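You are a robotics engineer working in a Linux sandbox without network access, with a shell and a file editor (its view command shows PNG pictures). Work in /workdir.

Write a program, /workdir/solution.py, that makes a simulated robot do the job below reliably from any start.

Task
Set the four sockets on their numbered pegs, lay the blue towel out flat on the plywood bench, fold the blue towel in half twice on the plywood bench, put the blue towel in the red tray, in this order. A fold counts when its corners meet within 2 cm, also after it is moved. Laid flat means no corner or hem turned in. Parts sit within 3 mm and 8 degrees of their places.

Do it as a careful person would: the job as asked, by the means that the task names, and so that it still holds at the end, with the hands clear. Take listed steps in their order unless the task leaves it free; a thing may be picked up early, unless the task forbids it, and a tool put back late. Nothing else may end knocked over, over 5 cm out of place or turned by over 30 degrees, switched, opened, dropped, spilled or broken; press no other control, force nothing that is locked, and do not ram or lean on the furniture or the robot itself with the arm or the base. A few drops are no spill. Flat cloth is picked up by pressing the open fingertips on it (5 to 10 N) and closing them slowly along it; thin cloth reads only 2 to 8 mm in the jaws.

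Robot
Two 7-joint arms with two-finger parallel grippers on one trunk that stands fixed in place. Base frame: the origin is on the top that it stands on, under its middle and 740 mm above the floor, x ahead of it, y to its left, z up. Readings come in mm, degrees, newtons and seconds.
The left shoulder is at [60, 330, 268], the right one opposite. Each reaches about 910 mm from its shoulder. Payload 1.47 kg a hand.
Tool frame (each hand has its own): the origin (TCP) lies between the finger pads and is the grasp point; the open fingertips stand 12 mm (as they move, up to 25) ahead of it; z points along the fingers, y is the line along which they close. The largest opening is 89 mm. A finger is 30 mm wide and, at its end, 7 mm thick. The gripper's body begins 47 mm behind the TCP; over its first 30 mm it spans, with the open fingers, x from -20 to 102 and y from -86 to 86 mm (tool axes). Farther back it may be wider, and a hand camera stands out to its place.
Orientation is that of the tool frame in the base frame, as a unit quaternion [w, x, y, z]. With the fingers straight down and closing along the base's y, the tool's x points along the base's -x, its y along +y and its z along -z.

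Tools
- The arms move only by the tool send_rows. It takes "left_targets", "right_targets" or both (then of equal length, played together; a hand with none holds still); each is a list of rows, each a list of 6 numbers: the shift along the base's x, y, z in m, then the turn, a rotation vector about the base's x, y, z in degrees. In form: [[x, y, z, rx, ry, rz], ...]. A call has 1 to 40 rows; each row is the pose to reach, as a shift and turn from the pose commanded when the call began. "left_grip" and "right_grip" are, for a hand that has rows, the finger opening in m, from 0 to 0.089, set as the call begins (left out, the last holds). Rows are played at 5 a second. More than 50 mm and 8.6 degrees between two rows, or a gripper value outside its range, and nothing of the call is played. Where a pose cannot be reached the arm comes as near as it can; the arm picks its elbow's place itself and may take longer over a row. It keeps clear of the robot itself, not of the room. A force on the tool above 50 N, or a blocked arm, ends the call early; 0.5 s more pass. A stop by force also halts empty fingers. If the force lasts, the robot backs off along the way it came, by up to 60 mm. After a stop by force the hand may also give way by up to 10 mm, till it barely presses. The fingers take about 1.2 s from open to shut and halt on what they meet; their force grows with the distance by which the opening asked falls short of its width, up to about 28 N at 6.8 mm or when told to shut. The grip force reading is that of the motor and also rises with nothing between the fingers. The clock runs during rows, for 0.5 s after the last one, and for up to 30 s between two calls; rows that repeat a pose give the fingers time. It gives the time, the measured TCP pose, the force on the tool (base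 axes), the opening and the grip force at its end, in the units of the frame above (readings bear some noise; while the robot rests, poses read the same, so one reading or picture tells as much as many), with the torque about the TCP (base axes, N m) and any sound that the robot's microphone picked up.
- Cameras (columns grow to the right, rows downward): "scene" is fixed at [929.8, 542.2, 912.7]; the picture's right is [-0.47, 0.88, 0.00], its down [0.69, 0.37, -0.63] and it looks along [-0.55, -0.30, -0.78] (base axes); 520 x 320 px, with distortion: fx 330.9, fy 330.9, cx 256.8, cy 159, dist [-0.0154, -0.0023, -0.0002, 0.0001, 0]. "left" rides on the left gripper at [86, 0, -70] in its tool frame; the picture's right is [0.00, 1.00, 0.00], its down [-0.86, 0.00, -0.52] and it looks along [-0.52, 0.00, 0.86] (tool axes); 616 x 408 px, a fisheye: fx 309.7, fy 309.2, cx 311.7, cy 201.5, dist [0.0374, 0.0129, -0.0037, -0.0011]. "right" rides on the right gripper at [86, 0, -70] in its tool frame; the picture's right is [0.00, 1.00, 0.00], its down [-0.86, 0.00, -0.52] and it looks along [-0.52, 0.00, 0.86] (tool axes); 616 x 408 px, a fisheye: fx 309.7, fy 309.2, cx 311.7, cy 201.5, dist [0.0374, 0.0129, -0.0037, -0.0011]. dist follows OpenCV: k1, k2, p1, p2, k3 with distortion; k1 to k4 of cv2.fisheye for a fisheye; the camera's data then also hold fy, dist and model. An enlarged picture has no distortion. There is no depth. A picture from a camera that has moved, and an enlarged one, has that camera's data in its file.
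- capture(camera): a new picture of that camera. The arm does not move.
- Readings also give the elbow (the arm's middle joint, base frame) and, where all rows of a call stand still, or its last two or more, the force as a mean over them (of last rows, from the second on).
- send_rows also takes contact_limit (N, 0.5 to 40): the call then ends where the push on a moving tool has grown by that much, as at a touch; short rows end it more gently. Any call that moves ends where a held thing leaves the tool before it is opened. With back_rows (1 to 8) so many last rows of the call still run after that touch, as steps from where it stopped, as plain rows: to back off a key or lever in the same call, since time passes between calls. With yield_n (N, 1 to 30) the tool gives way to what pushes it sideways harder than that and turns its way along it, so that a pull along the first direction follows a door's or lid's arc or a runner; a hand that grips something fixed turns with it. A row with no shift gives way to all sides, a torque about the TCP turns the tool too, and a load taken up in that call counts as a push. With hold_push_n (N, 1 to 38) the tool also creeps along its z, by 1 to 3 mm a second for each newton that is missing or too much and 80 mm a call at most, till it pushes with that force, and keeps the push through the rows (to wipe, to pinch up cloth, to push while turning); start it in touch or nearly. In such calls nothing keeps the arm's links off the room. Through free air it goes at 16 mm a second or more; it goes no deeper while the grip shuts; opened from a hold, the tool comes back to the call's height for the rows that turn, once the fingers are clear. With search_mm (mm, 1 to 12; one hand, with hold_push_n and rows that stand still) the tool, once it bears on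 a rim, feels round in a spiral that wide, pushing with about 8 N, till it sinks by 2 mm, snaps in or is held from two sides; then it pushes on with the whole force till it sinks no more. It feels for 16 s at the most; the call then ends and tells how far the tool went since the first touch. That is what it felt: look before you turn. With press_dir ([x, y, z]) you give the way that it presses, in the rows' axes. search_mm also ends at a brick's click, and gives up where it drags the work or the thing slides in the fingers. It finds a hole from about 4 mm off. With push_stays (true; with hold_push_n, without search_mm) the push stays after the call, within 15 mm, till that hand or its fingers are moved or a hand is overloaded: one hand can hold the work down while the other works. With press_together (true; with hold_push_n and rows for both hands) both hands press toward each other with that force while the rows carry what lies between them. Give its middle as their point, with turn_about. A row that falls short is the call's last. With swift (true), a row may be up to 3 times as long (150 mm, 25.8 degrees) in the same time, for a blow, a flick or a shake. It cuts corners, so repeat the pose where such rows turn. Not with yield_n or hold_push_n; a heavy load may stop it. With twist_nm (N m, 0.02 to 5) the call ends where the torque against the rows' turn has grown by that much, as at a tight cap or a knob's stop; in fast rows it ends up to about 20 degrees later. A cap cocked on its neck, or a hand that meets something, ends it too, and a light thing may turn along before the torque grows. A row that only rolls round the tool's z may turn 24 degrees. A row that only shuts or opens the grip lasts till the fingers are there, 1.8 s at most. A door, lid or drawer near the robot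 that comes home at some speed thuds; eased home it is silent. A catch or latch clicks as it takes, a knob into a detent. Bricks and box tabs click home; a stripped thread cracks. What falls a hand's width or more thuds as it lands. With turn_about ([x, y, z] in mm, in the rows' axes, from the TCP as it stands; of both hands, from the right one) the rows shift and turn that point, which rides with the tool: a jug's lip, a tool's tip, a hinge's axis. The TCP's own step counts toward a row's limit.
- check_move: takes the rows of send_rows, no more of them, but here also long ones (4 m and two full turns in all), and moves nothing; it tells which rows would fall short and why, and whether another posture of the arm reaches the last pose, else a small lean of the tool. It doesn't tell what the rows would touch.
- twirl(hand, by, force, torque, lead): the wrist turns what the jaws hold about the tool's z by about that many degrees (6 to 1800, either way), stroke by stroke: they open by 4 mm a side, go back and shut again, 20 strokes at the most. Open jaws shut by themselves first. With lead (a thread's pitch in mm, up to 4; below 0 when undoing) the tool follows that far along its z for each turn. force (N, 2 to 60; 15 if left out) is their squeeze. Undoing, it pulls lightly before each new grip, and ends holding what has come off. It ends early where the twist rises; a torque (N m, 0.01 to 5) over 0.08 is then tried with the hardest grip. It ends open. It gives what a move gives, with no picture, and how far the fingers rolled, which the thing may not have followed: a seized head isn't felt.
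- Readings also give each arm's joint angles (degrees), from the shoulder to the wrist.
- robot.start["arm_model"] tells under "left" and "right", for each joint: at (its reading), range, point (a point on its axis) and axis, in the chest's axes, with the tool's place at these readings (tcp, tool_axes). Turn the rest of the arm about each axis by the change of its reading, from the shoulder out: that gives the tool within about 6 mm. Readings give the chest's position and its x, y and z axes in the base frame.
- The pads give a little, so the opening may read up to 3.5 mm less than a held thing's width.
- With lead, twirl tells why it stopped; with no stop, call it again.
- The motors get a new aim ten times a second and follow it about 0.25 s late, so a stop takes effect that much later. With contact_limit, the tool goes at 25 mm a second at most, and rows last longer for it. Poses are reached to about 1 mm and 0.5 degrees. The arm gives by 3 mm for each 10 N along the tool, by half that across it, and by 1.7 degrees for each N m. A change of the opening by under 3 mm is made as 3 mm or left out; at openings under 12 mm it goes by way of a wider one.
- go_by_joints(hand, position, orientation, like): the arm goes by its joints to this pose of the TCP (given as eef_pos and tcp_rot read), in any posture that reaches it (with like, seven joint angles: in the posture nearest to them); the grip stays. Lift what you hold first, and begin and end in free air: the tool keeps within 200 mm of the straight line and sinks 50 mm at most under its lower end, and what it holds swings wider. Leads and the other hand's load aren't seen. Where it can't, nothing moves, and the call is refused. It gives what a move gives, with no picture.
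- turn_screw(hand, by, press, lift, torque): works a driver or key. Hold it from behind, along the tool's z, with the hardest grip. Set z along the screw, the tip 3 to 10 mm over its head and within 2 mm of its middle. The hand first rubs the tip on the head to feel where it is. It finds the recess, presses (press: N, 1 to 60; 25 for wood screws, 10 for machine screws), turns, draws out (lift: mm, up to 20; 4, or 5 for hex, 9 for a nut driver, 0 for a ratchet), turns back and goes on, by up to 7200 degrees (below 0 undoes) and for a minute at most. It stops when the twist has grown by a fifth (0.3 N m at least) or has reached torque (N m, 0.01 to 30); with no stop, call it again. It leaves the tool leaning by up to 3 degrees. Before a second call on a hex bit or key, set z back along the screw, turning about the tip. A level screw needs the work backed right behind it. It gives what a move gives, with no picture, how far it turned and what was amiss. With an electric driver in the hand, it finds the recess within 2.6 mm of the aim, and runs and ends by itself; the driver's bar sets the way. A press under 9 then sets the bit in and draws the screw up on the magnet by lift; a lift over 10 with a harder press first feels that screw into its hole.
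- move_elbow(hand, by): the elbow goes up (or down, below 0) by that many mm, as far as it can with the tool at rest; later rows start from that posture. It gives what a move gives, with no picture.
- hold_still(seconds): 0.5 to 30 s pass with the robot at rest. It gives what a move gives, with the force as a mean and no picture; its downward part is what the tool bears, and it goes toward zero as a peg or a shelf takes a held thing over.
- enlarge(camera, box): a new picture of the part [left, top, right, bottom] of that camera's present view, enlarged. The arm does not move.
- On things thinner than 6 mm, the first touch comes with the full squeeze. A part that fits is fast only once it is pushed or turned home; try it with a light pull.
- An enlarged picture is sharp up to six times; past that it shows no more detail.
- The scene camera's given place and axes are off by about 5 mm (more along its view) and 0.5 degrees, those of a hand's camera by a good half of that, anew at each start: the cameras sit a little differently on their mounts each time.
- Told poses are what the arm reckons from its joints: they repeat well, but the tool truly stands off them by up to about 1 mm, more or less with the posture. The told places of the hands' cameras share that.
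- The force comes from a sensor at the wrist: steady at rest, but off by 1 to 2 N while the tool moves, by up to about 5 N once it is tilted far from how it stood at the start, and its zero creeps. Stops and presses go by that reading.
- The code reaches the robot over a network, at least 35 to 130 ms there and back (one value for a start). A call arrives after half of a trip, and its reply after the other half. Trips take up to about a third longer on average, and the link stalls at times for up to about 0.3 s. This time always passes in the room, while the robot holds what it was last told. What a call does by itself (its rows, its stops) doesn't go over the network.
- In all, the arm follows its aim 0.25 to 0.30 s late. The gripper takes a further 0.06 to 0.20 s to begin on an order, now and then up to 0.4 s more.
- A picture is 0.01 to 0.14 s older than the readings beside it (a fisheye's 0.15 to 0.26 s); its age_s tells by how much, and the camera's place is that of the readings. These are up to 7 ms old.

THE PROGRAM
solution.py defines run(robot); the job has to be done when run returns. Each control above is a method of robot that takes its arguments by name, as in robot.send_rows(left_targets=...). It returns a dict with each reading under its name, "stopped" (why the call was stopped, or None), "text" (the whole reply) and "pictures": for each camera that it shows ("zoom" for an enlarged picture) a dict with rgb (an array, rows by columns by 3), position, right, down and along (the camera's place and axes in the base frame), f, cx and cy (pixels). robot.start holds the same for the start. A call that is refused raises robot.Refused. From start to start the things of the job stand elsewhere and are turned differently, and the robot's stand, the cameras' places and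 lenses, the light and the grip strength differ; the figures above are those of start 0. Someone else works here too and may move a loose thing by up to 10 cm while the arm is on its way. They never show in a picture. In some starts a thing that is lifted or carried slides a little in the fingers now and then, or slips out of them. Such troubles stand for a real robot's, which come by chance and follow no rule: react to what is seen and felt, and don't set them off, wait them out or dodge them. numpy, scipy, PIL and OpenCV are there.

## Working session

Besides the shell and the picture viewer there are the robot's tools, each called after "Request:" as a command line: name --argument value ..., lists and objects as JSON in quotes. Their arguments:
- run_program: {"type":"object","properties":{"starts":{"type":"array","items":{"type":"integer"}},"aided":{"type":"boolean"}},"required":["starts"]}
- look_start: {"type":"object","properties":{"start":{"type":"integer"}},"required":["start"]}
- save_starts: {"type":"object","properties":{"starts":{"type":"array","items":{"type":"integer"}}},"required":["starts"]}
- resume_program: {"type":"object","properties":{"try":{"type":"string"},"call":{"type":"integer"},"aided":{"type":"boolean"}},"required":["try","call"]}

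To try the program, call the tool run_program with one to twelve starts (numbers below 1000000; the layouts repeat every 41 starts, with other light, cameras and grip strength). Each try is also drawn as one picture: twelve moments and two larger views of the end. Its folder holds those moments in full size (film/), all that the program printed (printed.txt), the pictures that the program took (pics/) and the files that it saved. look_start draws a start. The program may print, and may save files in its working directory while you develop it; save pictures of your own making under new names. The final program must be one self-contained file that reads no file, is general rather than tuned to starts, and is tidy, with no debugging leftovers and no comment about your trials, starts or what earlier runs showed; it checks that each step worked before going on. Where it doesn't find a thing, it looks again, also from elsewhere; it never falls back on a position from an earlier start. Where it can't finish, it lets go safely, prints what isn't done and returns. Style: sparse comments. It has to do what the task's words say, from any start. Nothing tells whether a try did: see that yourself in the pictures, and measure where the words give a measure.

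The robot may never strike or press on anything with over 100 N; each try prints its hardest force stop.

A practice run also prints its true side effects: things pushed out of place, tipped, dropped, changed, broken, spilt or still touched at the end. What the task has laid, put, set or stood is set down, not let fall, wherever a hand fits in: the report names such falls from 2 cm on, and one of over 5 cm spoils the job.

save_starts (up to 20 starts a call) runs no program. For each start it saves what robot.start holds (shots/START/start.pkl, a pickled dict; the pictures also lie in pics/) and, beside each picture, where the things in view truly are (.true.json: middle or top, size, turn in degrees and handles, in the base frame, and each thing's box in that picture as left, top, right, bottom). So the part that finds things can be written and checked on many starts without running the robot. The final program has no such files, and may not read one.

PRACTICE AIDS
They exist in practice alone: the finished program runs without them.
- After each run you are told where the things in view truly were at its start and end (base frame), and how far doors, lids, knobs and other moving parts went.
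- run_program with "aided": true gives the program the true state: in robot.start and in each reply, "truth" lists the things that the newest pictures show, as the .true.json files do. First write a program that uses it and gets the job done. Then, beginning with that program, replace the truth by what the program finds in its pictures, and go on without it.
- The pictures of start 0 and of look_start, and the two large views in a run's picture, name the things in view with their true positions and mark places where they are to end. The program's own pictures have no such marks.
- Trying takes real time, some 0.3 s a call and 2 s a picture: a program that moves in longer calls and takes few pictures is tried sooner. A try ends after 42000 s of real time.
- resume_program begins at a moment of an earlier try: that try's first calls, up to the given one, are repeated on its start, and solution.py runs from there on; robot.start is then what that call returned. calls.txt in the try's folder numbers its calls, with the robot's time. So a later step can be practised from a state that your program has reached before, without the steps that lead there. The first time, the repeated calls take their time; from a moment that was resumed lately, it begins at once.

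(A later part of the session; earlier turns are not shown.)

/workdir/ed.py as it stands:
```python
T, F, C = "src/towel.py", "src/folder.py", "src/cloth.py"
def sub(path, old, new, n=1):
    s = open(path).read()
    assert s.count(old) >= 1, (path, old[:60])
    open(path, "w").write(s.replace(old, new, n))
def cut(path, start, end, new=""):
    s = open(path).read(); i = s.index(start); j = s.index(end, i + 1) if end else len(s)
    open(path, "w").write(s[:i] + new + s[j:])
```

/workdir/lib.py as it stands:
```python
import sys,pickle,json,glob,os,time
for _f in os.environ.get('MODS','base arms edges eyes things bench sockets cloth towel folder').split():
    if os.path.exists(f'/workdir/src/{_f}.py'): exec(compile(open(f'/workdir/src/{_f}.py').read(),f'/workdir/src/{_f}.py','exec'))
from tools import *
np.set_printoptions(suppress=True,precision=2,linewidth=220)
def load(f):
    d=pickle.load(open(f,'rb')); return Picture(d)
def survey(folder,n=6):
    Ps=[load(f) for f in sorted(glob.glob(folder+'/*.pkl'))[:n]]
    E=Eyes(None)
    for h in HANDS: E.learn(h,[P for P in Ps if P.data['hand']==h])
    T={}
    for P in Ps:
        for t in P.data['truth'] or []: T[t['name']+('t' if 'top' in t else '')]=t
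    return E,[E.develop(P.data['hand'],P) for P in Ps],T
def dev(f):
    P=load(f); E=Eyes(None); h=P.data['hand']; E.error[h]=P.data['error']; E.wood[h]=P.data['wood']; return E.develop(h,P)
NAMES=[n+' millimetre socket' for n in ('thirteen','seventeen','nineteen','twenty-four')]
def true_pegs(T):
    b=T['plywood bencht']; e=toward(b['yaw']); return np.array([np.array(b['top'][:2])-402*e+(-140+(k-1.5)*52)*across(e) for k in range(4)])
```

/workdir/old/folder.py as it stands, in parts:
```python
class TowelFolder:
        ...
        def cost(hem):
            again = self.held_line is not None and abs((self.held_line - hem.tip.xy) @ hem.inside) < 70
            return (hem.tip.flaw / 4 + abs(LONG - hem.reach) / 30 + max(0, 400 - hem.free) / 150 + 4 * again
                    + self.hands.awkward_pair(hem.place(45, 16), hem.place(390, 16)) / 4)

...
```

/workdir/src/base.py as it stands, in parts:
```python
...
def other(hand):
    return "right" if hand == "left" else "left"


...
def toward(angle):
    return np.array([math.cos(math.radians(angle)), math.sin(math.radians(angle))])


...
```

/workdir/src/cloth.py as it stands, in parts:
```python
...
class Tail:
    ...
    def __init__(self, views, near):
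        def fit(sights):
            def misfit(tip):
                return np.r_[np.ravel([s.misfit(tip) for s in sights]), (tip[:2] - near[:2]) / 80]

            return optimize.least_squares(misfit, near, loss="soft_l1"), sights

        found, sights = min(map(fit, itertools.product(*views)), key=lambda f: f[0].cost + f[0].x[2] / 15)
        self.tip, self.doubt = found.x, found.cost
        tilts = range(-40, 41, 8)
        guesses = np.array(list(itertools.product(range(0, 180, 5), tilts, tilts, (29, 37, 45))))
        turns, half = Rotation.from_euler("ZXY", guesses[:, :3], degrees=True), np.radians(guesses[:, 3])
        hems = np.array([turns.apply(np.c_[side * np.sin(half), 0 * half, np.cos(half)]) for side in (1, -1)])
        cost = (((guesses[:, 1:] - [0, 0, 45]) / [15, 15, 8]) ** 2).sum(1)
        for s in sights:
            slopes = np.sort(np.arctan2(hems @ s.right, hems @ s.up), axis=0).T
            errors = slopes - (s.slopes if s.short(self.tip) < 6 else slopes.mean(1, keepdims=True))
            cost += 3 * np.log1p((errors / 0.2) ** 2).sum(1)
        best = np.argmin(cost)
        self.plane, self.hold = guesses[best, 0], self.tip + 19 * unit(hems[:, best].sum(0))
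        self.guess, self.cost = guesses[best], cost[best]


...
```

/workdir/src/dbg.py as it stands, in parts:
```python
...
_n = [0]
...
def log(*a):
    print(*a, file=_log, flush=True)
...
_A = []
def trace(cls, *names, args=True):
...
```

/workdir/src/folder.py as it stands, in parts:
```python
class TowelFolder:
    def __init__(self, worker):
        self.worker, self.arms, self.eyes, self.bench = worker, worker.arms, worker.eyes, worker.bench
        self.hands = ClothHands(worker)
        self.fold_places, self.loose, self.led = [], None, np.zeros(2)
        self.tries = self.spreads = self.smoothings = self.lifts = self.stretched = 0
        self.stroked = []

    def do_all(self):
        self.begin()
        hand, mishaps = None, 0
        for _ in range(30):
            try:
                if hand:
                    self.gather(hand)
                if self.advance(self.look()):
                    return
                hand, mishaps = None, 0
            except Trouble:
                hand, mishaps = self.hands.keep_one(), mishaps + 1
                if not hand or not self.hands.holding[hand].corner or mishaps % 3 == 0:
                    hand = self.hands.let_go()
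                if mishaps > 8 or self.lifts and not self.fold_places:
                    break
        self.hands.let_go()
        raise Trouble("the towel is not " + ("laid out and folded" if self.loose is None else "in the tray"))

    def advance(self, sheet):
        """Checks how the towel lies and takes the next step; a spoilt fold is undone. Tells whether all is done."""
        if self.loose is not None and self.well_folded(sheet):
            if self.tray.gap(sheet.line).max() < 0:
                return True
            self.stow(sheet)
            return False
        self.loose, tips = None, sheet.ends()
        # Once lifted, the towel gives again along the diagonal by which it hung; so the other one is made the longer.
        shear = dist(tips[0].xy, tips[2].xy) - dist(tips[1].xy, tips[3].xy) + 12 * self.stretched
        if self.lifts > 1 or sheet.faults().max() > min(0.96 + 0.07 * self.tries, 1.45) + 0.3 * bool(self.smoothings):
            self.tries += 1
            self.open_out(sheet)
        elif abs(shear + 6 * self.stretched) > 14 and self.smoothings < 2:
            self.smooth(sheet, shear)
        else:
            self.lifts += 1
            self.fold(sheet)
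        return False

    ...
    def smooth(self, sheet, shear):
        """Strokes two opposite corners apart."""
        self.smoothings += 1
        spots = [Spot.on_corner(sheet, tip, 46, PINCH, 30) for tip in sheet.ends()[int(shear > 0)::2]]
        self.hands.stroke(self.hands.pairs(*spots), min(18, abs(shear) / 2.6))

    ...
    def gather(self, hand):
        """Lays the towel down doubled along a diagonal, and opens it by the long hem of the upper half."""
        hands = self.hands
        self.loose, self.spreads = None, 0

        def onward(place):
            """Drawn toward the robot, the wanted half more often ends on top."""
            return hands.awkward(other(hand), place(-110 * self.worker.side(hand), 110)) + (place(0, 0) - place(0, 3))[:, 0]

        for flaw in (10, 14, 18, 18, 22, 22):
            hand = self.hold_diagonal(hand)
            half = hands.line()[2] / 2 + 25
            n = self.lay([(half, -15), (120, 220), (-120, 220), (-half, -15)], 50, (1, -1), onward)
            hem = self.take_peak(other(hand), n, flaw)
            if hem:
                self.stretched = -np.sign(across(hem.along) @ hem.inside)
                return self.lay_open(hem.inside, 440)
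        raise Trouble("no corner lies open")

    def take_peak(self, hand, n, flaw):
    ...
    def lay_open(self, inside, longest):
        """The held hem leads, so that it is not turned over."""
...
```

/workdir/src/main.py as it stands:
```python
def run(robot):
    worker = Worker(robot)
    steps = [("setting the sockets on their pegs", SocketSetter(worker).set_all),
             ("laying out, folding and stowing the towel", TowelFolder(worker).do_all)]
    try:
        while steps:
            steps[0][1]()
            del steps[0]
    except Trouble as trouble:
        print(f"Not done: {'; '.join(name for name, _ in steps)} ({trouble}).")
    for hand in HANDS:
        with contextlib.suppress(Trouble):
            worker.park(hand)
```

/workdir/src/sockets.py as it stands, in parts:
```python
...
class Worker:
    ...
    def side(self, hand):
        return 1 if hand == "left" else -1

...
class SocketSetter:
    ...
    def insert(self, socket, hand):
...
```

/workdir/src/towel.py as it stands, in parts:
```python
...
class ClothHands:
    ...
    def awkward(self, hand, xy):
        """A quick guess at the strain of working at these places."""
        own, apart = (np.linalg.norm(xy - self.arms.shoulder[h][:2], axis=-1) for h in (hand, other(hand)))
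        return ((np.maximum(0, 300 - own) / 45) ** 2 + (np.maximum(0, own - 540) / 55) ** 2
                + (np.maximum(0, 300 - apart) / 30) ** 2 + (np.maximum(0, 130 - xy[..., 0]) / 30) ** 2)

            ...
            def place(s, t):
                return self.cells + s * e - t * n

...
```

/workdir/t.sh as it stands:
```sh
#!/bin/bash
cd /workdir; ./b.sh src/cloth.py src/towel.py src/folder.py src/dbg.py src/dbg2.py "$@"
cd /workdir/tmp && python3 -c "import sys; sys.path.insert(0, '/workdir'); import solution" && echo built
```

```bash
cd /workdir; for d in runs/134_*; do echo $d $(stat -c %y $d/log.txt | cut -c12-19) $(ls -tr $d/*.pkl | head -1 | xargs stat -c %y | cut -c12-19) $(tail -1 $d/log.txt); done; ls runs/134_start205 | grep -v pkl; cat src/base.py src/arms.py
```

```text
runs/134_start205 10:39:03 10:09:16 END 619.9
runs/134_start206 10:37:16 10:09:00 END 605.6
runs/134_start208 10:39:55 10:09:04 END 656.3
runs/134_start209 10:48:09 10:09:03 END 724.1
runs/134_start210 10:53:50 10:09:14 END 769.6
runs/134_start211 11:04:14 10:09:15 END 811.7
runs/134_start212 11:05:04 10:09:16 END 1014.7
runs/134_start213 10:58:33 10:09:18 END 842.6
runs/134_start214 11:03:22 10:09:03 END 957.6
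runs/134_start218 10:38:47 10:09:16 END 595.4
runs/134_start222 11:33:26 10:08:59 END 1264.0
runs/134_start235 10:43:49 10:08:59 END 703.2
calls.txt
film
film.png
log.txt
pics
printed.txt
solution.py
import contextlib
import copy
import functools
import itertools
import math

import cv2
import numpy as np
from scipy import ndimage, optimize, spatial
from scipy.spatial.transform import Rotation

HANDS = ("left", "right")
OPEN = 89.0
UPPER_ARM, FOREARM = 298.0, 351.0
UP = np.array([0.0, 0.0, 1.0])


class Trouble(Exception):
    pass


def other(hand):
    return "right" if hand == "left" else "left"


def wrap(angle, period=360.0):
    return (angle + period / 2) % period - period / 2


def unit(v):
    v = np.asarray(v, float)
    return v / max(np.linalg.norm(v), 1e-9)


def heading(v):
    return math.degrees(math.atan2(v[1], v[0]))


def toward(angle):
    return np.array([math.cos(math.radians(angle)), math.sin(math.radians(angle))])


def at(xy, z):
    return np.array([xy[0], xy[1], z], float)


def dist(a, b):
    return float(np.linalg.norm(np.asarray(a, float) - np.asarray(b, float)))


def across(v):
    return np.array([-v[1], v[0]])


def cheapest(options, most=None):
    """Those whose cost, which comes first in each, is finite, in its order."""
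    return sorted((option for option in options if option[0] < math.inf), key=lambda option: option[0])[:most]


def pose(xy, z, yaw, lean=(0.0, 0.0)):
    """Position, heading of the camera side, and the level direction (degrees long) in which the fingers swing."""
    return np.array([xy[0], xy[1], z, yaw, lean[0], lean[1]], float)


def swing(lean):
    return Rotation.from_rotvec([lean[1], -lean[0], 0.0], degrees=True)


def tool_rot(p):
    return swing(p[4:]) * Rotation.from_euler("ZX", [p[3], 180.0], degrees=True)


def pose_of(pos, rot, near_yaw):
    fingers = rot.apply(UP)
    lean = unit(fingers[:2]) * math.degrees(math.acos(np.clip(-fingers[2], -1, 1)))
    yaw = heading((swing(lean).inv() * rot).apply([1, 0, 0]))
    return pose(pos, pos[2], near_yaw + wrap(yaw - near_yaw), lean)


def pitched(xy, z, yaw, pitch):
    return pose(xy, z, yaw, pitch * toward(yaw))


def raised(p, by):
    return p + [0, 0, by, 0, 0, 0]


class Picture:
    def __init__(self, data):
        self.data = data
        self.rgb = np.ascontiguousarray(data["rgb"]).astype(np.uint8)
        self.pos = np.array(data["position"], float)
        self.axes = np.array([data["right"], data["down"], data["along"]], float)
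        self.f = np.array([data["f"], data.get("fy", data["f"])], float)
        self.c = np.array([data["cx"], data["cy"]], float)
        self.model = data.get("model")
        self.k = np.array(data.get("dist", np.zeros(5)), float)
        self.h, self.w = self.rgb.shape[:2]

    def project(self, points):
        q = (np.asarray(points, float) - self.pos) @ self.axes.T
        k = self.k
        if self.model == "fisheye":
            r = np.maximum(np.hypot(q[..., 0], q[..., 1]), 1e-9)
            t = np.arctan2(r, q[..., 2])
            t2 = t * t
            bent = t * (1 + t2 * (k[0] + t2 * (k[1] + t2 * (k[2] + t2 * k[3]))))
            uv = q[..., :2] * (np.where(t < 1.4, bent, 9.0) / r)[..., None]
        else:
            uv = q[..., :2] / np.maximum(q[..., 2:], 1e-3)
            r2 = np.minimum((uv ** 2).sum(-1, keepdims=True), 2.0)
            uv = uv * (1 + r2 * (k[0] + r2 * k[1]))
        return uv * self.f + self.c

    def rays(self, pixels):
        uv = (np.asarray(pixels, float) - self.c) / self.f
        bent = np.maximum(np.linalg.norm(uv, axis=-1, keepdims=True), 1e-9)
        k, t = self.k, bent
        for _ in range(8):
            t2 = t * t
            if self.model == "fisheye":
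                t = bent / (1 + t2 * (k[0] + t2 * (k[1] + t2 * (k[2] + t2 * k[3]))))
            else:
                t = bent / (1 + t2 * (k[0] + t2 * k[1]))
        if self.model != "fisheye":
            t = np.arctan(t)
        return np.concatenate([uv / bent * np.sin(t), np.cos(t)], -1) @ self.axes

    def on_plane(self, pixels, z):
        d = self.rays(pixels)
        return self.pos + d * ((z - self.pos[2]) / np.minimum(d[..., 2:], -1e-3))

    def shows(self, points, margin=0):
        uv = self.project(points)
        return ((uv >= margin) & (uv <= np.array([self.w, self.h]) - 1 - margin)).all(-1)

    def sample(self, points, image):
        uv = self.project(points).astype(np.float32)
        return cv2.remap(image, uv[..., 0], uv[..., 1], cv2.INTER_LINEAR)

    def placed(self, pos, axes):
        twin = copy.copy(self)
        twin.pos, twin.axes = pos, axes
        return twin

    def nudged(self, error):
        """Corrected by a shift along the camera's own axes and a roll."""
        turn = Rotation.from_rotvec(error[3] * self.axes[2], degrees=True)
        return self.placed(self.pos + error[:3] @ self.axes, turn.apply(self.axes))


class Grid:
    """A raster on the bench: columns along x, rows along y."""

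    def __init__(self, centre, half, step):
        self.step = step
        self.shape = tuple(int(2 * h / step) + 1 for h in np.broadcast_to(half, 2)[::-1])
        self.origin = np.asarray(centre[:2], float) - (np.array(self.shape[::-1]) - 1) * step / 2

    def points(self, z=0.0):
        v, u = np.indices(self.shape)
        return np.dstack([self.origin[0] + u * self.step, self.origin[1] + v * self.step, np.full(self.shape, z)])

    def xy(self, cells):
        return self.origin + np.asarray(cells, float) * self.step

    def cells(self, xy):
        return (np.asarray(xy, float)[..., :2] - self.origin) / self.step

    def lookup(self, raster, xy):
        cells = np.clip(np.rint(self.cells(xy)).astype(int), 0, np.array(self.shape[::-1]) - 1)
        return raster[cells[..., 1], cells[..., 0]]
def fingertip(opening):
    return 25 - 13 * (opening / OPEN) ** 2.6


def hand_points(opening):
    """The hand's outside, in tool axes."""
    steps = ((0, 0), (7, 0), (7, 9), (13, 19), (13, 32), (23, 42), (38, 58))
    fingers = [(x, side * (opening / 2 + out), fingertip(opening) - back)
               for x in np.linspace(-15, 15, 5) for out, back in steps for side in (1, -1)]
    blocks = (((-20, 20), (-45, -15, 15, 45), (-47,)), ((-38, 38), (-45, -15, 15, 45), (-70, -100, -150, -210)),
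              ((-72,), (-25, 0, 25), (-85, -105, -125)), ((55, 75, 102), (-18, 0, 18), (-52, -85)))
    return np.array(fingers + [p for block in blocks for p in itertools.product(*block)], float)


def hand_gap(a, b):
    if dist(a[:3], b[:3]) > 480:
        return math.inf
    return spatial.distance.cdist(*(p[:3] + tool_rot(p).apply(hand_points(40)) for p in (a, b))).min()


def turn_rate(a, b):
    """By how much the tool would turn from a to b at its highest rate on the way."""
    rots = [tool_rot(p) for p in np.linspace(a, b, 13)]
    return 12 * math.degrees(max((r * s.inv()).magnitude() for r, s in zip(rots, rots[1:])))


class Arms:
    """Both arms in absolute terms. Yaw is not wrapped, so that it follows the last joint."""

    def __init__(self, robot):
        self.robot = robot
        self.now = {}
        self.aim = {}
        self.moving = False
        self.note(robot.start)
        model = robot.start["arm_model"]
        self.shoulder = {h: np.array(model[h]["point"][0]) + robot.start["chest position"] for h in HANDS}
        for hand in HANDS:
            sign = -np.sign(model[hand]["axis"][0][2])
            self.aim[hand] = pose(self.pos(hand), 0, self.azimuth(hand, self.pos(hand)) + sign * self.joints(hand)[6])
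            self.settle(hand)

    def note(self, reply):
        self.now.update({k: v for k, v in reply.items() if k != "pictures"})
        return reply

    def pos(self, hand):
        return np.array(self.now[hand + "_eef_pos"], float)

    def rot(self, hand):
        w, x, y, z = self.now[hand + "_tcp_rot"]
        return Rotation.from_quat([x, y, z, w])

    def force(self, hand):
        return np.array(self.now[hand + "_wrist_force"], float)

    def width(self, hand):
        return float(self.now[hand + "_grip_width"])

    def joints(self, hand):
        return np.array(self.now[hand + "_joint angles"], float)

    def outward(self, hand, xy):
        return unit(np.asarray(xy[:2]) - self.shoulder[hand][:2])

    def azimuth(self, hand, xy):
        return heading(self.outward(hand, xy))

    def radius(self, hand, xy):
        return dist(xy[:2], self.shoulder[hand][:2])

    def wrist(self, hand, p):
        """Where the wrist comes to stand, from the shoulder."""
        return p[:3] + swing(p[4:]).apply(at(-76 * self.outward(hand, p), 247)) - self.shoulder[hand]

    def stretch(self, hand, p):
        wrist = self.wrist(hand, p)
        if wrist[2] < 0 and math.hypot(*wrist[:2]) < 300:
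            wrist[2] = 0
        return float(np.linalg.norm(wrist))

    def wrist_angles(self, hand, p):
        """About how far the wrist is bent and the last joint stands from its middle, with the elbow up."""
        wrist, plain = self.wrist(hand, p), p[3] - self.azimuth(hand, p)
        span = np.linalg.norm(wrist)
        dip = math.acos(min(1, (span ** 2 + FOREARM ** 2 - UPPER_ARM ** 2) / (2 * FOREARM * span))) - math.asin(wrist[2] / span)
        forearm = tool_rot(p).apply(at(math.cos(dip) * unit(wrist[:2]), -math.sin(dip)), inverse=True)
        return heading((forearm[2], math.hypot(*forearm[:2]))), abs(plain + wrap(heading(forearm) - plain))

    def strain(self, hand, p):
        """How awkward a pose is for the arm."""
        (bend, twist), stretch = self.wrist_angles(hand, p), self.stretch(hand, p)
        apart = min(self.radius(other(hand), p[:3] + swing(p[4:]).apply(UP * back)) for back in (80, 247))
        if twist > 205 or not 130 < stretch < 665 or apart < 228 or abs(heading(self.wrist(hand, p))) > 135:
            return math.inf
        excess = ((26 - bend) / 3, (twist - 150) / 8, (190 - stretch) / 25, (stretch - 570) / 40, (280 - apart) / 30)
        return (twist / 100) ** 2 + sum(max(0, e) ** 2 for e in excess) + math.hypot(*p[4:]) / 30

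    def reaching(self, hand, xy, z, yaw=None):
        """Fingers as nearly down as the arm's length allows."""
        yaw = self.aim[hand][3] if yaw is None else yaw
        out = self.outward(hand, xy)
        sense = 1 if self.stretch(hand, pose(xy, z, yaw)) > 400 else -1
        for lean in range(0, 64, 3):
            p = pose(xy, z, yaw, sense * lean * out)
            if 190 < self.stretch(hand, p) < 620:
                break
        return p

    def settle(self, hand):
        """Take the measured pose as the commanded one."""
        self.aim[hand] = pose_of(self.pos(hand), self.rot(hand), self.aim[hand][3])

    def easy_yaw(self, hand, xy, yaw, period=360.0):
        """The equivalent of yaw that keeps the last joint nearest its middle."""
        middle = self.azimuth(hand, xy)
        return middle + wrap(yaw - middle, period)

    def here(self, hand, xy=None, z=None, yaw=None, lean=None):
        now = self.aim[hand]
        return pose(now if xy is None else xy, now[2] if z is None else z,
                    now[3] if yaw is None else yaw, now[4:] if lean is None else lean)

    def rows(self, hand, poses):
        """Past half a turn the rotation vector grows on instead of flipping."""
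        start, turn, rows = self.aim[hand], np.zeros(3), []
        for p in poses:
            short = (tool_rot(p) * tool_rot(start).inv()).as_rotvec(degrees=True)
            turn = min(short, short - 360 * unit(short), key=lambda v: dist(v, turn))
            rows.append(np.r_[(p[:3] - start[:3]) / 1000, turn].tolist())
        return rows

    def send(self, tracks, grips=None, **options):
        """One call; tracks maps a hand to its poses, row by row. Tells whether it was cut short."""
        for hand, poses in tracks.items():
            options[hand + "_targets"] = self.rows(hand, poses)
        for hand, opening in (grips or {}).items():
            options[hand + "_grip"] = float(np.clip(opening, 0, OPEN)) / 1000
        try:
            reply = self.note(self.robot.send_rows(**options))
        except self.robot.Refused as refusal:
            raise Trouble("a move was refused") from refusal
        self.moving = True
        halt = reply["stopped"] or next((key for key in reply if "out of reach" in key), None)
        for hand, poses in tracks.items():
            self.aim[hand] = np.array(poses[-1], float)
            if halt or "hold_push_n" in options:
                self.settle(hand)
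        return halt

    def tracks(self, ways, speed):
        """Rows through the way points of each hand, leg by leg in step."""
        here = {h: self.aim[h] for h in ways}
        tracks = {h: [] for h in ways}
        for leg in range(len(next(iter(ways.values())))):
            count = 0
            for h in ways:
                step = ways[h][leg] - here[h]
                sinking = step[2] < 0 and ways[h][leg][2] < 130
                count = max(count, math.ceil(np.linalg.norm(step[:3]) / min(speed / 5, 48) - 0.01),
                            math.ceil(-step[2] / 18 - 0.01) * sinking,
                            math.ceil(turn_rate(here[h], ways[h][leg]) / 8.3 - 0.01))
            for h in ways:
                tracks[h] += list(np.linspace(here[h], ways[h][leg], count + 1)[1:])
                here[h] = ways[h][leg]
        return {h: t or [ways[h][-1]] for h, t in tracks.items()}

    def way(self, hand, goal, z, start=None):
        """Up to height z, round the arm's own foot, and down."""
        start = self.aim[hand] if start is None else start
        a, b = raised(start, max(0, z - start[2])), raised(goal, max(0, z - goal[2]))
        points, first, last = [a], self.azimuth(hand, a), self.azimuth(hand, b)
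        nearest = min(self.radius(hand, p) for p in np.linspace(a, b, 11))
        if nearest < 220 and abs(last - first) > 30:
            for share in np.linspace(0, 1, 2 + int(abs(last - first) / 30))[1:-1]:
                radius = max(230, (1 - share) * self.radius(hand, a) + share * self.radius(hand, b))
                xy = self.shoulder[hand][:2] + radius * toward(first + share * (last - first))
                points.append(np.r_[xy, (a + share * (b - a))[2:]])
        return points + [b, goal]

    def withdraw(self, hand, z):
        """Up to height z; where that is barred, back along the fingers or away from the robot."""
        for _ in range(4):
            p = self.aim[hand]
            if p[2] > z - 3 or not self.attempt({hand: [self.here(hand, z=z)]}):
                return
            p = self.aim[hand]
            for way in (swing(p[4:]).apply(UP), at(unit(p[:2]), 1), at(self.outward(hand, p), 1),
                        at(self.outward(other(hand), p), 0.3)):
                steps = [p + np.r_[d * way, 0, 0, 0] for d in (10, 20, 30)]
                if self.possible({hand: steps}) and not self.attempt({hand: steps[-1:]}):
                    break

    def astray(self, hand):
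        """Whether the upper arm has rolled so far that rows may soon lead nowhere."""
        return abs(self.joints(hand)[2]) > 65

    def lift_elbow(self, hand):
        if self.astray(hand):
            with contextlib.suppress(self.robot.Refused):
                self.note(self.robot.move_elbow(hand=hand, by=200))

    def unwind(self, hand, goal, like):
        self.withdraw(hand, 220)
        x, y, z, w = tool_rot(goal).as_quat()
        try:
            self.note(self.robot.go_by_joints(hand=hand, position=goal[:3].tolist(), orientation=[w, x, y, z], like=like))
        except self.robot.Refused:
            return
        self.aim[hand], self.moving = goal, True
        self.settle(hand)

    def clashes(self, tracks):
        """Whether these rows bring one hand against the other."""
        least = min(12, hand_gap(*self.aim.values()) - 2)
        return any(hand_gap(*row) < least for row in zip(*(tracks.get(h, itertools.repeat(self.aim[h])) for h in HANDS)))

    def possible(self, ways):
        if self.clashes(self.tracks(ways, 240)):
            return False
        here = {h: self.aim[h] for h in ways}
        tracks = {h: [] for h in ways}
        for leg in zip(*ways.values()):
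            if all(np.allclose(p, here[h]) for h, p in zip(ways, leg)):
                continue
            count = 1 + int(max(np.abs(p - here[h])[3:].sum() for h, p in zip(ways, leg)) / 60)
            for h, p in zip(ways, leg):
                tracks[h] += list(np.linspace(here[h], p, count + 1)[1:])
                here[h] = p
        if not any(tracks.values()):
            return True
        picks = np.unique(np.linspace(0, max(map(len, tracks.values())) - 1, 40).round().astype(int))
        try:
            reply = self.robot.check_move(**{h + "_targets": self.rows(h, np.array(t)[picks]) for h, t in tracks.items()})
        except self.robot.Refused:
            return False
        return not any("fall short" in key for key in reply)

    def attempt(self, ways, speed=240.0, grips=None, **options):
        tracks = self.tracks(ways, speed)
        if self.clashes(tracks):
            return "the hands would touch"
        while True:
            total = len(next(iter(tracks.values())))
            count = 1
            while count < min(40, total) and all(
                    np.abs(t[count][3:] - self.aim[h][3:]).sum() < 170 for h, t in tracks.items()):
                count += 1
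            halt = self.send({h: t[:count] for h, t in tracks.items()}, grips, **options)
            if halt or count == total:
                return halt
            tracks, grips = {h: t[count:] for h, t in tracks.items()}, None

    def follow(self, ways, **options):
        halt = self.attempt(ways, **options)
        if halt:
            raise Trouble("a move was cut short: " + halt)

    def move(self, hand, *way, grip=None, **options):
        self.follow({hand: list(way)}, grips=None if grip is None else {hand: grip}, **options)

    def grip(self, hands, opening, rows=1, **options):
        hands = [hands] if isinstance(hands, str) else hands
        self.send({h: [self.aim[h]] * rows for h in hands}, {h: opening for h in hands}, **options)

    def wait(self, seconds):
        self.note(self.robot.hold_still(seconds=seconds))
        self.moving = False
```

```bash
cd /workdir && H=300 python3 looks.py 4 134_210:67,70,73 134_214:41,44,46,49,52,54,56 134_213:43,56,59,61,64,67
```

```text
(no output)
```

View /workdir/tmp/m.png

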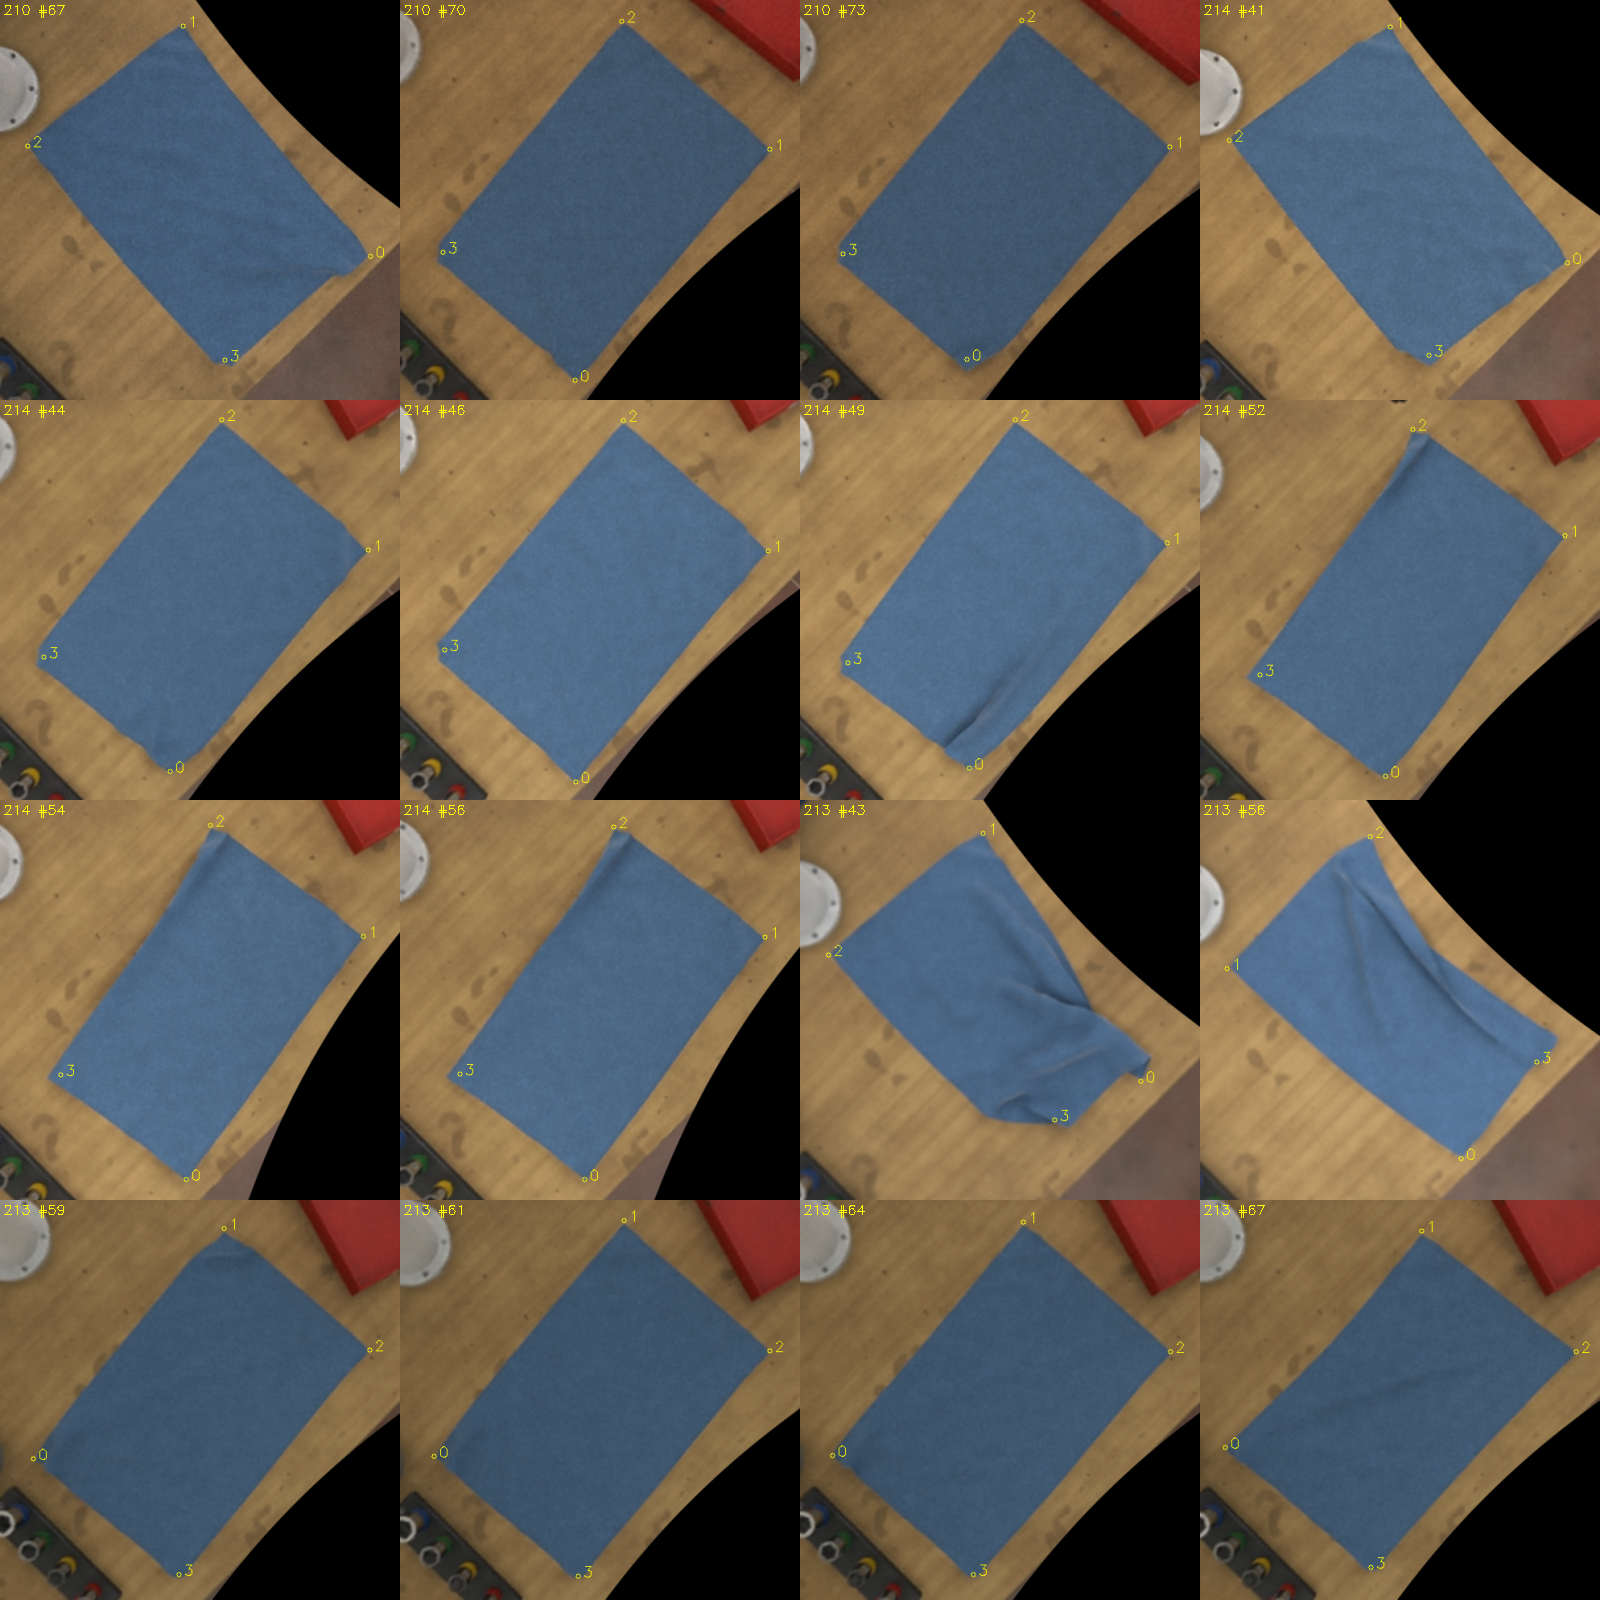

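```bash
cd /workdir && cat > tmp/e.py <<'E'
import sys; sys.path.insert(0,'/workdir')
from ed import *
sub(F,'''class TowelFolder:
''','''PATIENCE = 1200  # Seconds after which the towel is not gathered anew.


class TowelFolder:
''')
sub(F,'''                if mishaps > 8 or self.lifts and not self.fold_places:''','''                if mishaps > 8 or self.late() or self.lifts and not self.fold_places:''')
sub(F,'''        for _ in range(30):
            try:''','''        for _ in range(60):
            try:''')
sub(F,'''    def advance(self, sheet):''','''    def late(self):
        return self.arms.now["t"] > PATIENCE

    def advance(self, sheet):''')
sub(F,'+ 12 * self.stretched','+ 15 * self.stretched')
sub(F,'abs(shear + 6 * self.stretched) > 14 and self.smoothings < 2:','abs(shear) > 11 + 4 * self.smoothings ** 2:')
sub(F,'min(18, abs(shear) / 2.6)','min(16, abs(shear) / 3.8)')
sub(F,'''        hands = self.hands
        self.loose, self.spreads = None, 0

        def onward(place):
            """Drawn toward the robot, the wanted half more often ends on top."""
            return hands.awkward(other(hand), place(-110 * self.worker.side(hand), 110)) + (place(0, 0) - place(0, 3))[:, 0]

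        for flaw in (10, 14, 18, 18, 22, 22):
''','''        hands, shunned = self.hands, toward(0)
        self.loose, self.spreads = None, 0

        def onward(place):
            """Drawn toward the robot, the wanted half more often ends on top. A way that failed is less liked."""
            return hands.awkward(other(hand), place(-110 * self.worker.side(hand), 110)) + (place(0, 0) - place(0, 3)) @ shunned

        for flaw in (10, 14, 18, 18, 22, 22):
            if self.late():
                break
''')
sub(F,'''                return self.lay_open(hem.inside, 440)
''','''                return self.lay_open(hem.inside, 440)
            shunned = shunned + 1.5 * n + toward(0)
''')
E
python3 tmp/e.py; cat src/dbg.py | head -90; for f in e30 e51 e63 e78 e80; do echo "# $f"; cat exp/$f.py; done; cat b.sh
```

```text
import pickle, time
np.set_printoptions(suppress=True, precision=1, linewidth=250)
_n = [0]
_log = open("log.txt", "a")
def log(*a):
    print(*a, file=_log, flush=True)
def keep(name, obj):
    _n[0] += 1
    if isinstance(obj, Picture):
        obj = obj.data
    pickle.dump(obj, open(f"{_n[0]:03d}_{name}.pkl", "wb"))
def truth(A, word):
    return [t for t in A.now.get("truth", []) if word in t["name"]]
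def brief(A, hand, tag=""):
    log(tag, hand[0], "t", A.now["t"], A.pos(hand), A.aim[hand][3:].round(), "F", A.force(hand), "w", A.width(hand), A.now[hand+"_grip_force"], "q", A.joints(hand).round().astype(int), "ez", A.now[hand+"_elbow"][2])
def towel_truth(A, tag=""):
    for t in truth(A, "towel"):
        log(tag, "towel", np.array(t["own_corners"]).astype(int).tolist(), t["lies_open"], t["top_z"])
def snap(A, centre=(380, 120, 50), half=330, name="s"):
    if not hasattr(A, "scene0"):
        A.scene0 = Picture(A.robot.start["pictures"]["scene"]) if "scene" in A.robot.start.get("pictures", {}) else Picture(A.robot.capture(camera="scene")["pictures"]["scene"])
    p = A.scene0
    uv = p.project(np.array(centre, float)); r = half * p.f[0] / dist(centre, p.pos)
    z = A.note(A.robot.enlarge(camera="scene", box=[int(k) for k in (max(0, uv[0]-r), max(0, uv[1]-r), min(p.w, uv[0]+r), min(p.h, uv[1]+r))]))
    towel_truth(A, name)
    return z
def corners(A):
    return np.array(truth(A, "towel")[0]["own_corners"])
def bench_xy(A, u, v):
    b = [t for t in A.robot.start["truth"] if "bench" in t["name"]][0]
    e = toward(b["yaw"])
    return np.array(b["top"][:2]) + u*e + v*across(e)
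_take = Eyes.take
def _keep_take(self, hand, box=None):
    P = _take(self, hand, box); A = self.arms
    if hand == "scene":
        keep("scene", dict(P.data, truth=A.now.get("truth"), hand=hand, t=A.now["t"], error=self.error.get(hand), wood=self.wood.get(hand))); return P
    keep(hand + ("_zoom" if box else ""), dict(P.data, truth=A.now.get("truth"), tcp=A.pos(hand), aim=A.aim[hand].copy(), hand=hand, width=A.width(hand), t=A.now["t"], error=self.error.get(hand), wood=self.wood.get(hand)))
    return P
Eyes.take = _keep_take
def _fmt(v):
    if isinstance(v, Socket): return f"S{v.k}({v.foot.round(1)} tilt {v.tilt:.1f} yaw {v.yaw():.1f})"
    if isinstance(v, Rail): return f"Rail({v.middle.round(1)} {v.yaw:.1f} {v.lift:.1f})"
    if isinstance(v, (Picture,)): return "P"
    if isinstance(v, np.ndarray): return str(v.round(1)) if v.size < 13 else "arr"
    if isinstance(v, (list, tuple)): return "(" + ", ".join(_fmt(x) for x in v[:8]) + ")"
    if isinstance(v, dict): return "{" + ", ".join(f"{k}: {_fmt(x)}" for k, x in v.items()) + "}"
    if isinstance(v, float): return f"{v:.2f}"
    return str(v)[:110] if isinstance(v, (str, int, bool, np.generic, type(None))) else type(v).__name__
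_A = []
def trace(cls, *names, args=True):
    for name in names:
        def wrap_(f, name=name):
            def g(*a, **k):
                t0 = time.process_time()
                r = f(*a, **k)
                log(f"[{_A[0].now['t'] if _A else 0} #{_n[0]} cpu{time.process_time()-t0:.1f}] {name}", _fmt(a[1:]) if args else "", "->", _fmt(r))
                return r
            return g
        f = cls.__dict__[name]
        setattr(cls, name, staticmethod(wrap_(f.__func__)) if isinstance(f, staticmethod) else wrap_(f))
_init = Arms.__init__
def _init2(self, robot):
    _A.append(self); _init(self, robot)
    self.robot = _Spy(robot)
_why = [""]
class _Spy:
    def __init__(self, robot): self._r = robot
    def __getattr__(self, k): return getattr(self._r, k)
    def check_move(self, **k):
        r = self._r.check_move(**k); t = r["text"]; _why[0] = t[t.find("(") + 1:][:70].replace("\n", " "); return r
Arms.__init__ = _init2
_send = Arms.send
def _send2(self, tracks, grips=None, **o):
    r = _send(self, tracks, grips, **o)
    if r or o or grips:
        for h in tracks: brief(self, h, f"   {'HALT ' + r[:150] if r else ''} {grips or ''} {o or ''}")
    for h in tracks:
        if self.now[h + "_elbow"][2] < 330: log("LOW ELBOW", h, self.now[h + "_elbow"], self.joints(h))
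    return r
Arms.send = _send2
_possible = Arms.possible
def _possible2(self, ways):
    r = _possible(self, ways)
    if not r: log("   impossible", {h: _fmt(w[-1]) for h, w in ways.items()}, _why[0])
    return r
Arms.possible = _possible2
trace(SocketSetter, "choose", "held", "look_from", "locate")
trace(Socket, "find"); trace(Rail, "refined", args=False)
# e30
def _step(cls, *names):
    for name in names:
        def w(f, name=name):
            def g(self, *a, **k):
                log(f"[{self.arms.now['t']} #{_n[0]}] STEP {name}")
                try:
                    return f(self, *a, **k)
                except Trouble as e:
                    log(f"[{self.arms.now['t']} #{_n[0]}] TROUBLE in {name}: {e}"); raise
            return g
        setattr(cls, name, w(cls.__dict__[name]))
_step(TowelFolder, "gather", "take_peak", "spread", "fold", "stow", "flatten", "smooth"); _step(ClothHands, "catch", "unpinch")
def _watch(cls, *names):
    for name in names:
        def w(f, name=name):
            def g(self, *a, **k):
                try:
                    return f(self, *a, **k)
                except Trouble as e:
                    log(f"[{self.arms.now['t']} #{_n[0]}] TROUBLE in {name}: {e}"); raise
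            return g
        setattr(cls, name, w(cls.__dict__[name]))
_watch(TowelFolder, "look"); _watch(ClothHands, "take"); _watch(SocketSetter, "step")
_look3 = TowelFolder.look
def _look4(self):
    if self.arms.now["t"] > TMAX: raise SystemError("late")
    return _look3(self)
TowelFolder.look = _look4
TMAX = 9999
_ho = ClothHands.hoist
def _ho2(self, *a, **k):
    r = _ho(self, *a, **k); A = self.arms; snap(A, (*self.line()[0], a[0] / 2), 280); gaps(A, "   HANG"); return r
ClothHands.hoist = _ho2
# e51
_f1 = _fmt
def _fmt(v):
    if isinstance(v, Tail): return f"Tail({v.tip.round()} d{v.doubt:.1f} {v.guess} c{v.cost:.0f})"
    return _f1(v)
trace(ClothHands, "find_tail", "tauten", "level", args=False)
_ft = ClothHands.find_tail
def _ft2(self, *a):
    r = _ft(self, *a)
    if truth(self.arms, "towel"): C = corners(self.arms); log("    TAIL", C[np.argsort(C[:, 2])[:2]].astype(int).tolist(), "hold z", max(self.arms.aim[h][2] for h in HANDS).round())
    return r
ClothHands.find_tail = _ft2
# e63
def _after(cls, name, z=30, half=260):
    f = cls.__dict__[name]
    def g(self, *a, **k):
        try:
            return f(self, *a, **k)
        finally:
            A = self.arms; snap(A, (*corners(A).mean(0)[:2], z) if truth(A, "towel") else (380, 0, z), half); gaps(A, "   " + name)
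    setattr(cls, name, g)
_after(ClothHands, "turn_over"); _after(TowelFolder, "find_pairs")
_fp = TowelFolder.find_pairs
def _fp2(self, place):
    log("   pairs planned", place.near, place.far); _fp(self, place); log("   pairs found", place.near, place.far)
TowelFolder.find_pairs = _fp2
trace(TowelFolder, "find_edge"); _after(ClothHands, "bite"); _after(TowelFolder, "carry")
_g0 = gaps
_P = []
def gaps(A, tag=""):
    _g0(A, tag)
    if truth(A, "towel"):
        C = corners(A)[:, :2]; c = np.array(truth(A, "towel")[0]["centre"][:2])
        if dist(C[0], C[2]) < 70 and _P:
            s = _P[0].sense; n = toward(heading(c - C.mean(0)) + s * 33); out = -s * across(n)
            log("   REL (out,n) nearUp nearLow farLow farUp", ((C[_P[1]] - C.mean(0)) @ np.array([out, n]).T).round().astype(int).tolist(), "MAX", round(spatial.distance.pdist(corners(A)).max()))
_fp3 = TowelFolder.find_pairs
def _fp4(self, place):
    _fp3(self, place); C = corners(self.arms); far = sorted(np.argsort(C[:, :2] @ place.out)[:2], key=lambda i: C[i, 2]); order = [3 - far[1], 3 - far[0], far[0], far[1]]
    _P[:] = [place, order]; B = np.array([place.out, place.n]).T
    log("   REL once near", ((C[order[:2], :2] - place.near) @ B).round().tolist(), "far", ((C[order[2:], :2] - place.far) @ B).round().tolist())
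TowelFolder.find_pairs = _fp4
# e78
_rel = ClothHands.release
def _rel2(self, hands, *a):
    if a:
        A = self.arms; snap(A, tips_of(A.aim[hands[0]]), 150); gaps(A, "   prerelease")
    return _rel(self, hands, *a)
ClothHands.release = _rel2
_so = ClothHands.slip_out
def _so2(self, hand):
    A = self.arms; snap(A, tips_of(A.aim[hand]), 220); gaps(A, "   preslip"); return _so(self, hand)
ClothHands.slip_out = _so2
trace(TowelFolder, "well_folded", args=False)
# e80
_adv = TowelFolder.advance
def _adv2(self, sheet):
    t = sheet.ends(); log("   BIAS", self.stretched, round(dist(t[0].xy, t[2].xy) - dist(t[1].xy, t[3].xy)))
    return _adv(self, sheet)
TowelFolder.advance = _adv2
#!/bin/bash
cd /workdir; ./mk.sh src/base.py src/arms.py src/edges.py src/eyes.py src/things.py src/bench.py src/sockets.py "$@"
```

```bash
cd /workdir && python3 - <<'E'
from ed import *
sub(C,'''        self.guess, self.cost = guesses[best], cost[best]
''','')
sub('exp/e51.py',' {v.guess} c{v.cost:.0f}','')
E
cat > exp/light.py <<'E'
def snap(*a, **k): pass
trace(TowelFolder, "well_folded", "find_edge", args=False)
_sa = SocketSetter.set_all
def _sa2(self):
    _sa(self); log(f"[{self.arms.now['t']} #{_n[0]}] STEP sockets done")
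SocketSetter.set_all = _sa2
_da = TowelFolder.do_all
def _da2(self):
    try: _da(self); log("STEP DONE")
    except Trouble as e: log("TROUBLE end", e); raise
TowelFolder.do_all = _da2
_run = run
def run(robot):
    _run(robot); log("END", _A[0].now["t"])
E
./t.sh src/main.py exp/e30.py exp/e51.py exp/e80.py exp/light.py; cp -r src src_bak135; sed -n 1,60p src/folder.py
```

```text
built
PATIENCE = 1200  # Seconds after which the towel is not gathered anew.


class TowelFolder:
    def __init__(self, worker):
        self.worker, self.arms, self.eyes, self.bench = worker, worker.arms, worker.eyes, worker.bench
        self.hands = ClothHands(worker)
        self.fold_places, self.loose, self.led = [], None, np.zeros(2)
        self.tries = self.spreads = self.smoothings = self.lifts = self.stretched = 0
        self.stroked = []

    def do_all(self):
        self.begin()
        hand, mishaps = None, 0
        for _ in range(60):
            try:
                if hand:
                    self.gather(hand)
                if self.advance(self.look()):
                    return
                hand, mishaps = None, 0
            except Trouble:
                hand, mishaps = self.hands.keep_one(), mishaps + 1
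                if not hand or not self.hands.holding[hand].corner or mishaps % 3 == 0:
                    hand = self.hands.let_go()
                if mishaps > 8 or self.late() or self.lifts and not self.fold_places:
                    break
        self.hands.let_go()
        raise Trouble("the towel is not " + ("laid out and folded" if self.loose is None else "in the tray"))

    def late(self):
        return self.arms.now["t"] > PATIENCE

    def advance(self, sheet):
        """Checks how the towel lies and takes the next step; a spoilt fold is undone. Tells whether all is done."""
        if self.loose is not None and self.well_folded(sheet):
            if self.tray.gap(sheet.line).max() < 0:
                return True
            self.stow(sheet)
            return False
        self.loose, tips = None, sheet.ends()
        # Once lifted, the towel gives again along the diagonal by which it hung; so the other one is made the longer.
        shear = dist(tips[0].xy, tips[2].xy) - dist(tips[1].xy, tips[3].xy) + 15 * self.stretched
        if self.lifts > 1 or sheet.faults().max() > min(0.96 + 0.07 * self.tries, 1.45) + 0.3 * bool(self.smoothings):
            self.tries += 1
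            self.open_out(sheet)
        elif abs(shear) > 11 + 4 * self.smoothings ** 2:
            self.smooth(sheet, shear)
        else:
            self.lifts += 1
            self.fold(sheet)
        return False

    def open_out(self, sheet):
        """A ridge at a corner is stroked flat. What is turned under would be creased by that, and has to hang out."""
        hands, tips, faults = self.hands, sheet.ends(), sheet.faults()
        k = faults.argmax()
        worst = tips[k]
        holds = self.hem_holds(sheet, tips[k ^ 2], tips[k ^ 3], 13) or self.hem_holds(sheet, worst, tips[k ^ 1], 17)
        if (self.lifts < 2 and faults[k] < 3 and all(dist(worst.xy, xy) > 80 for xy in self.stroked)
```

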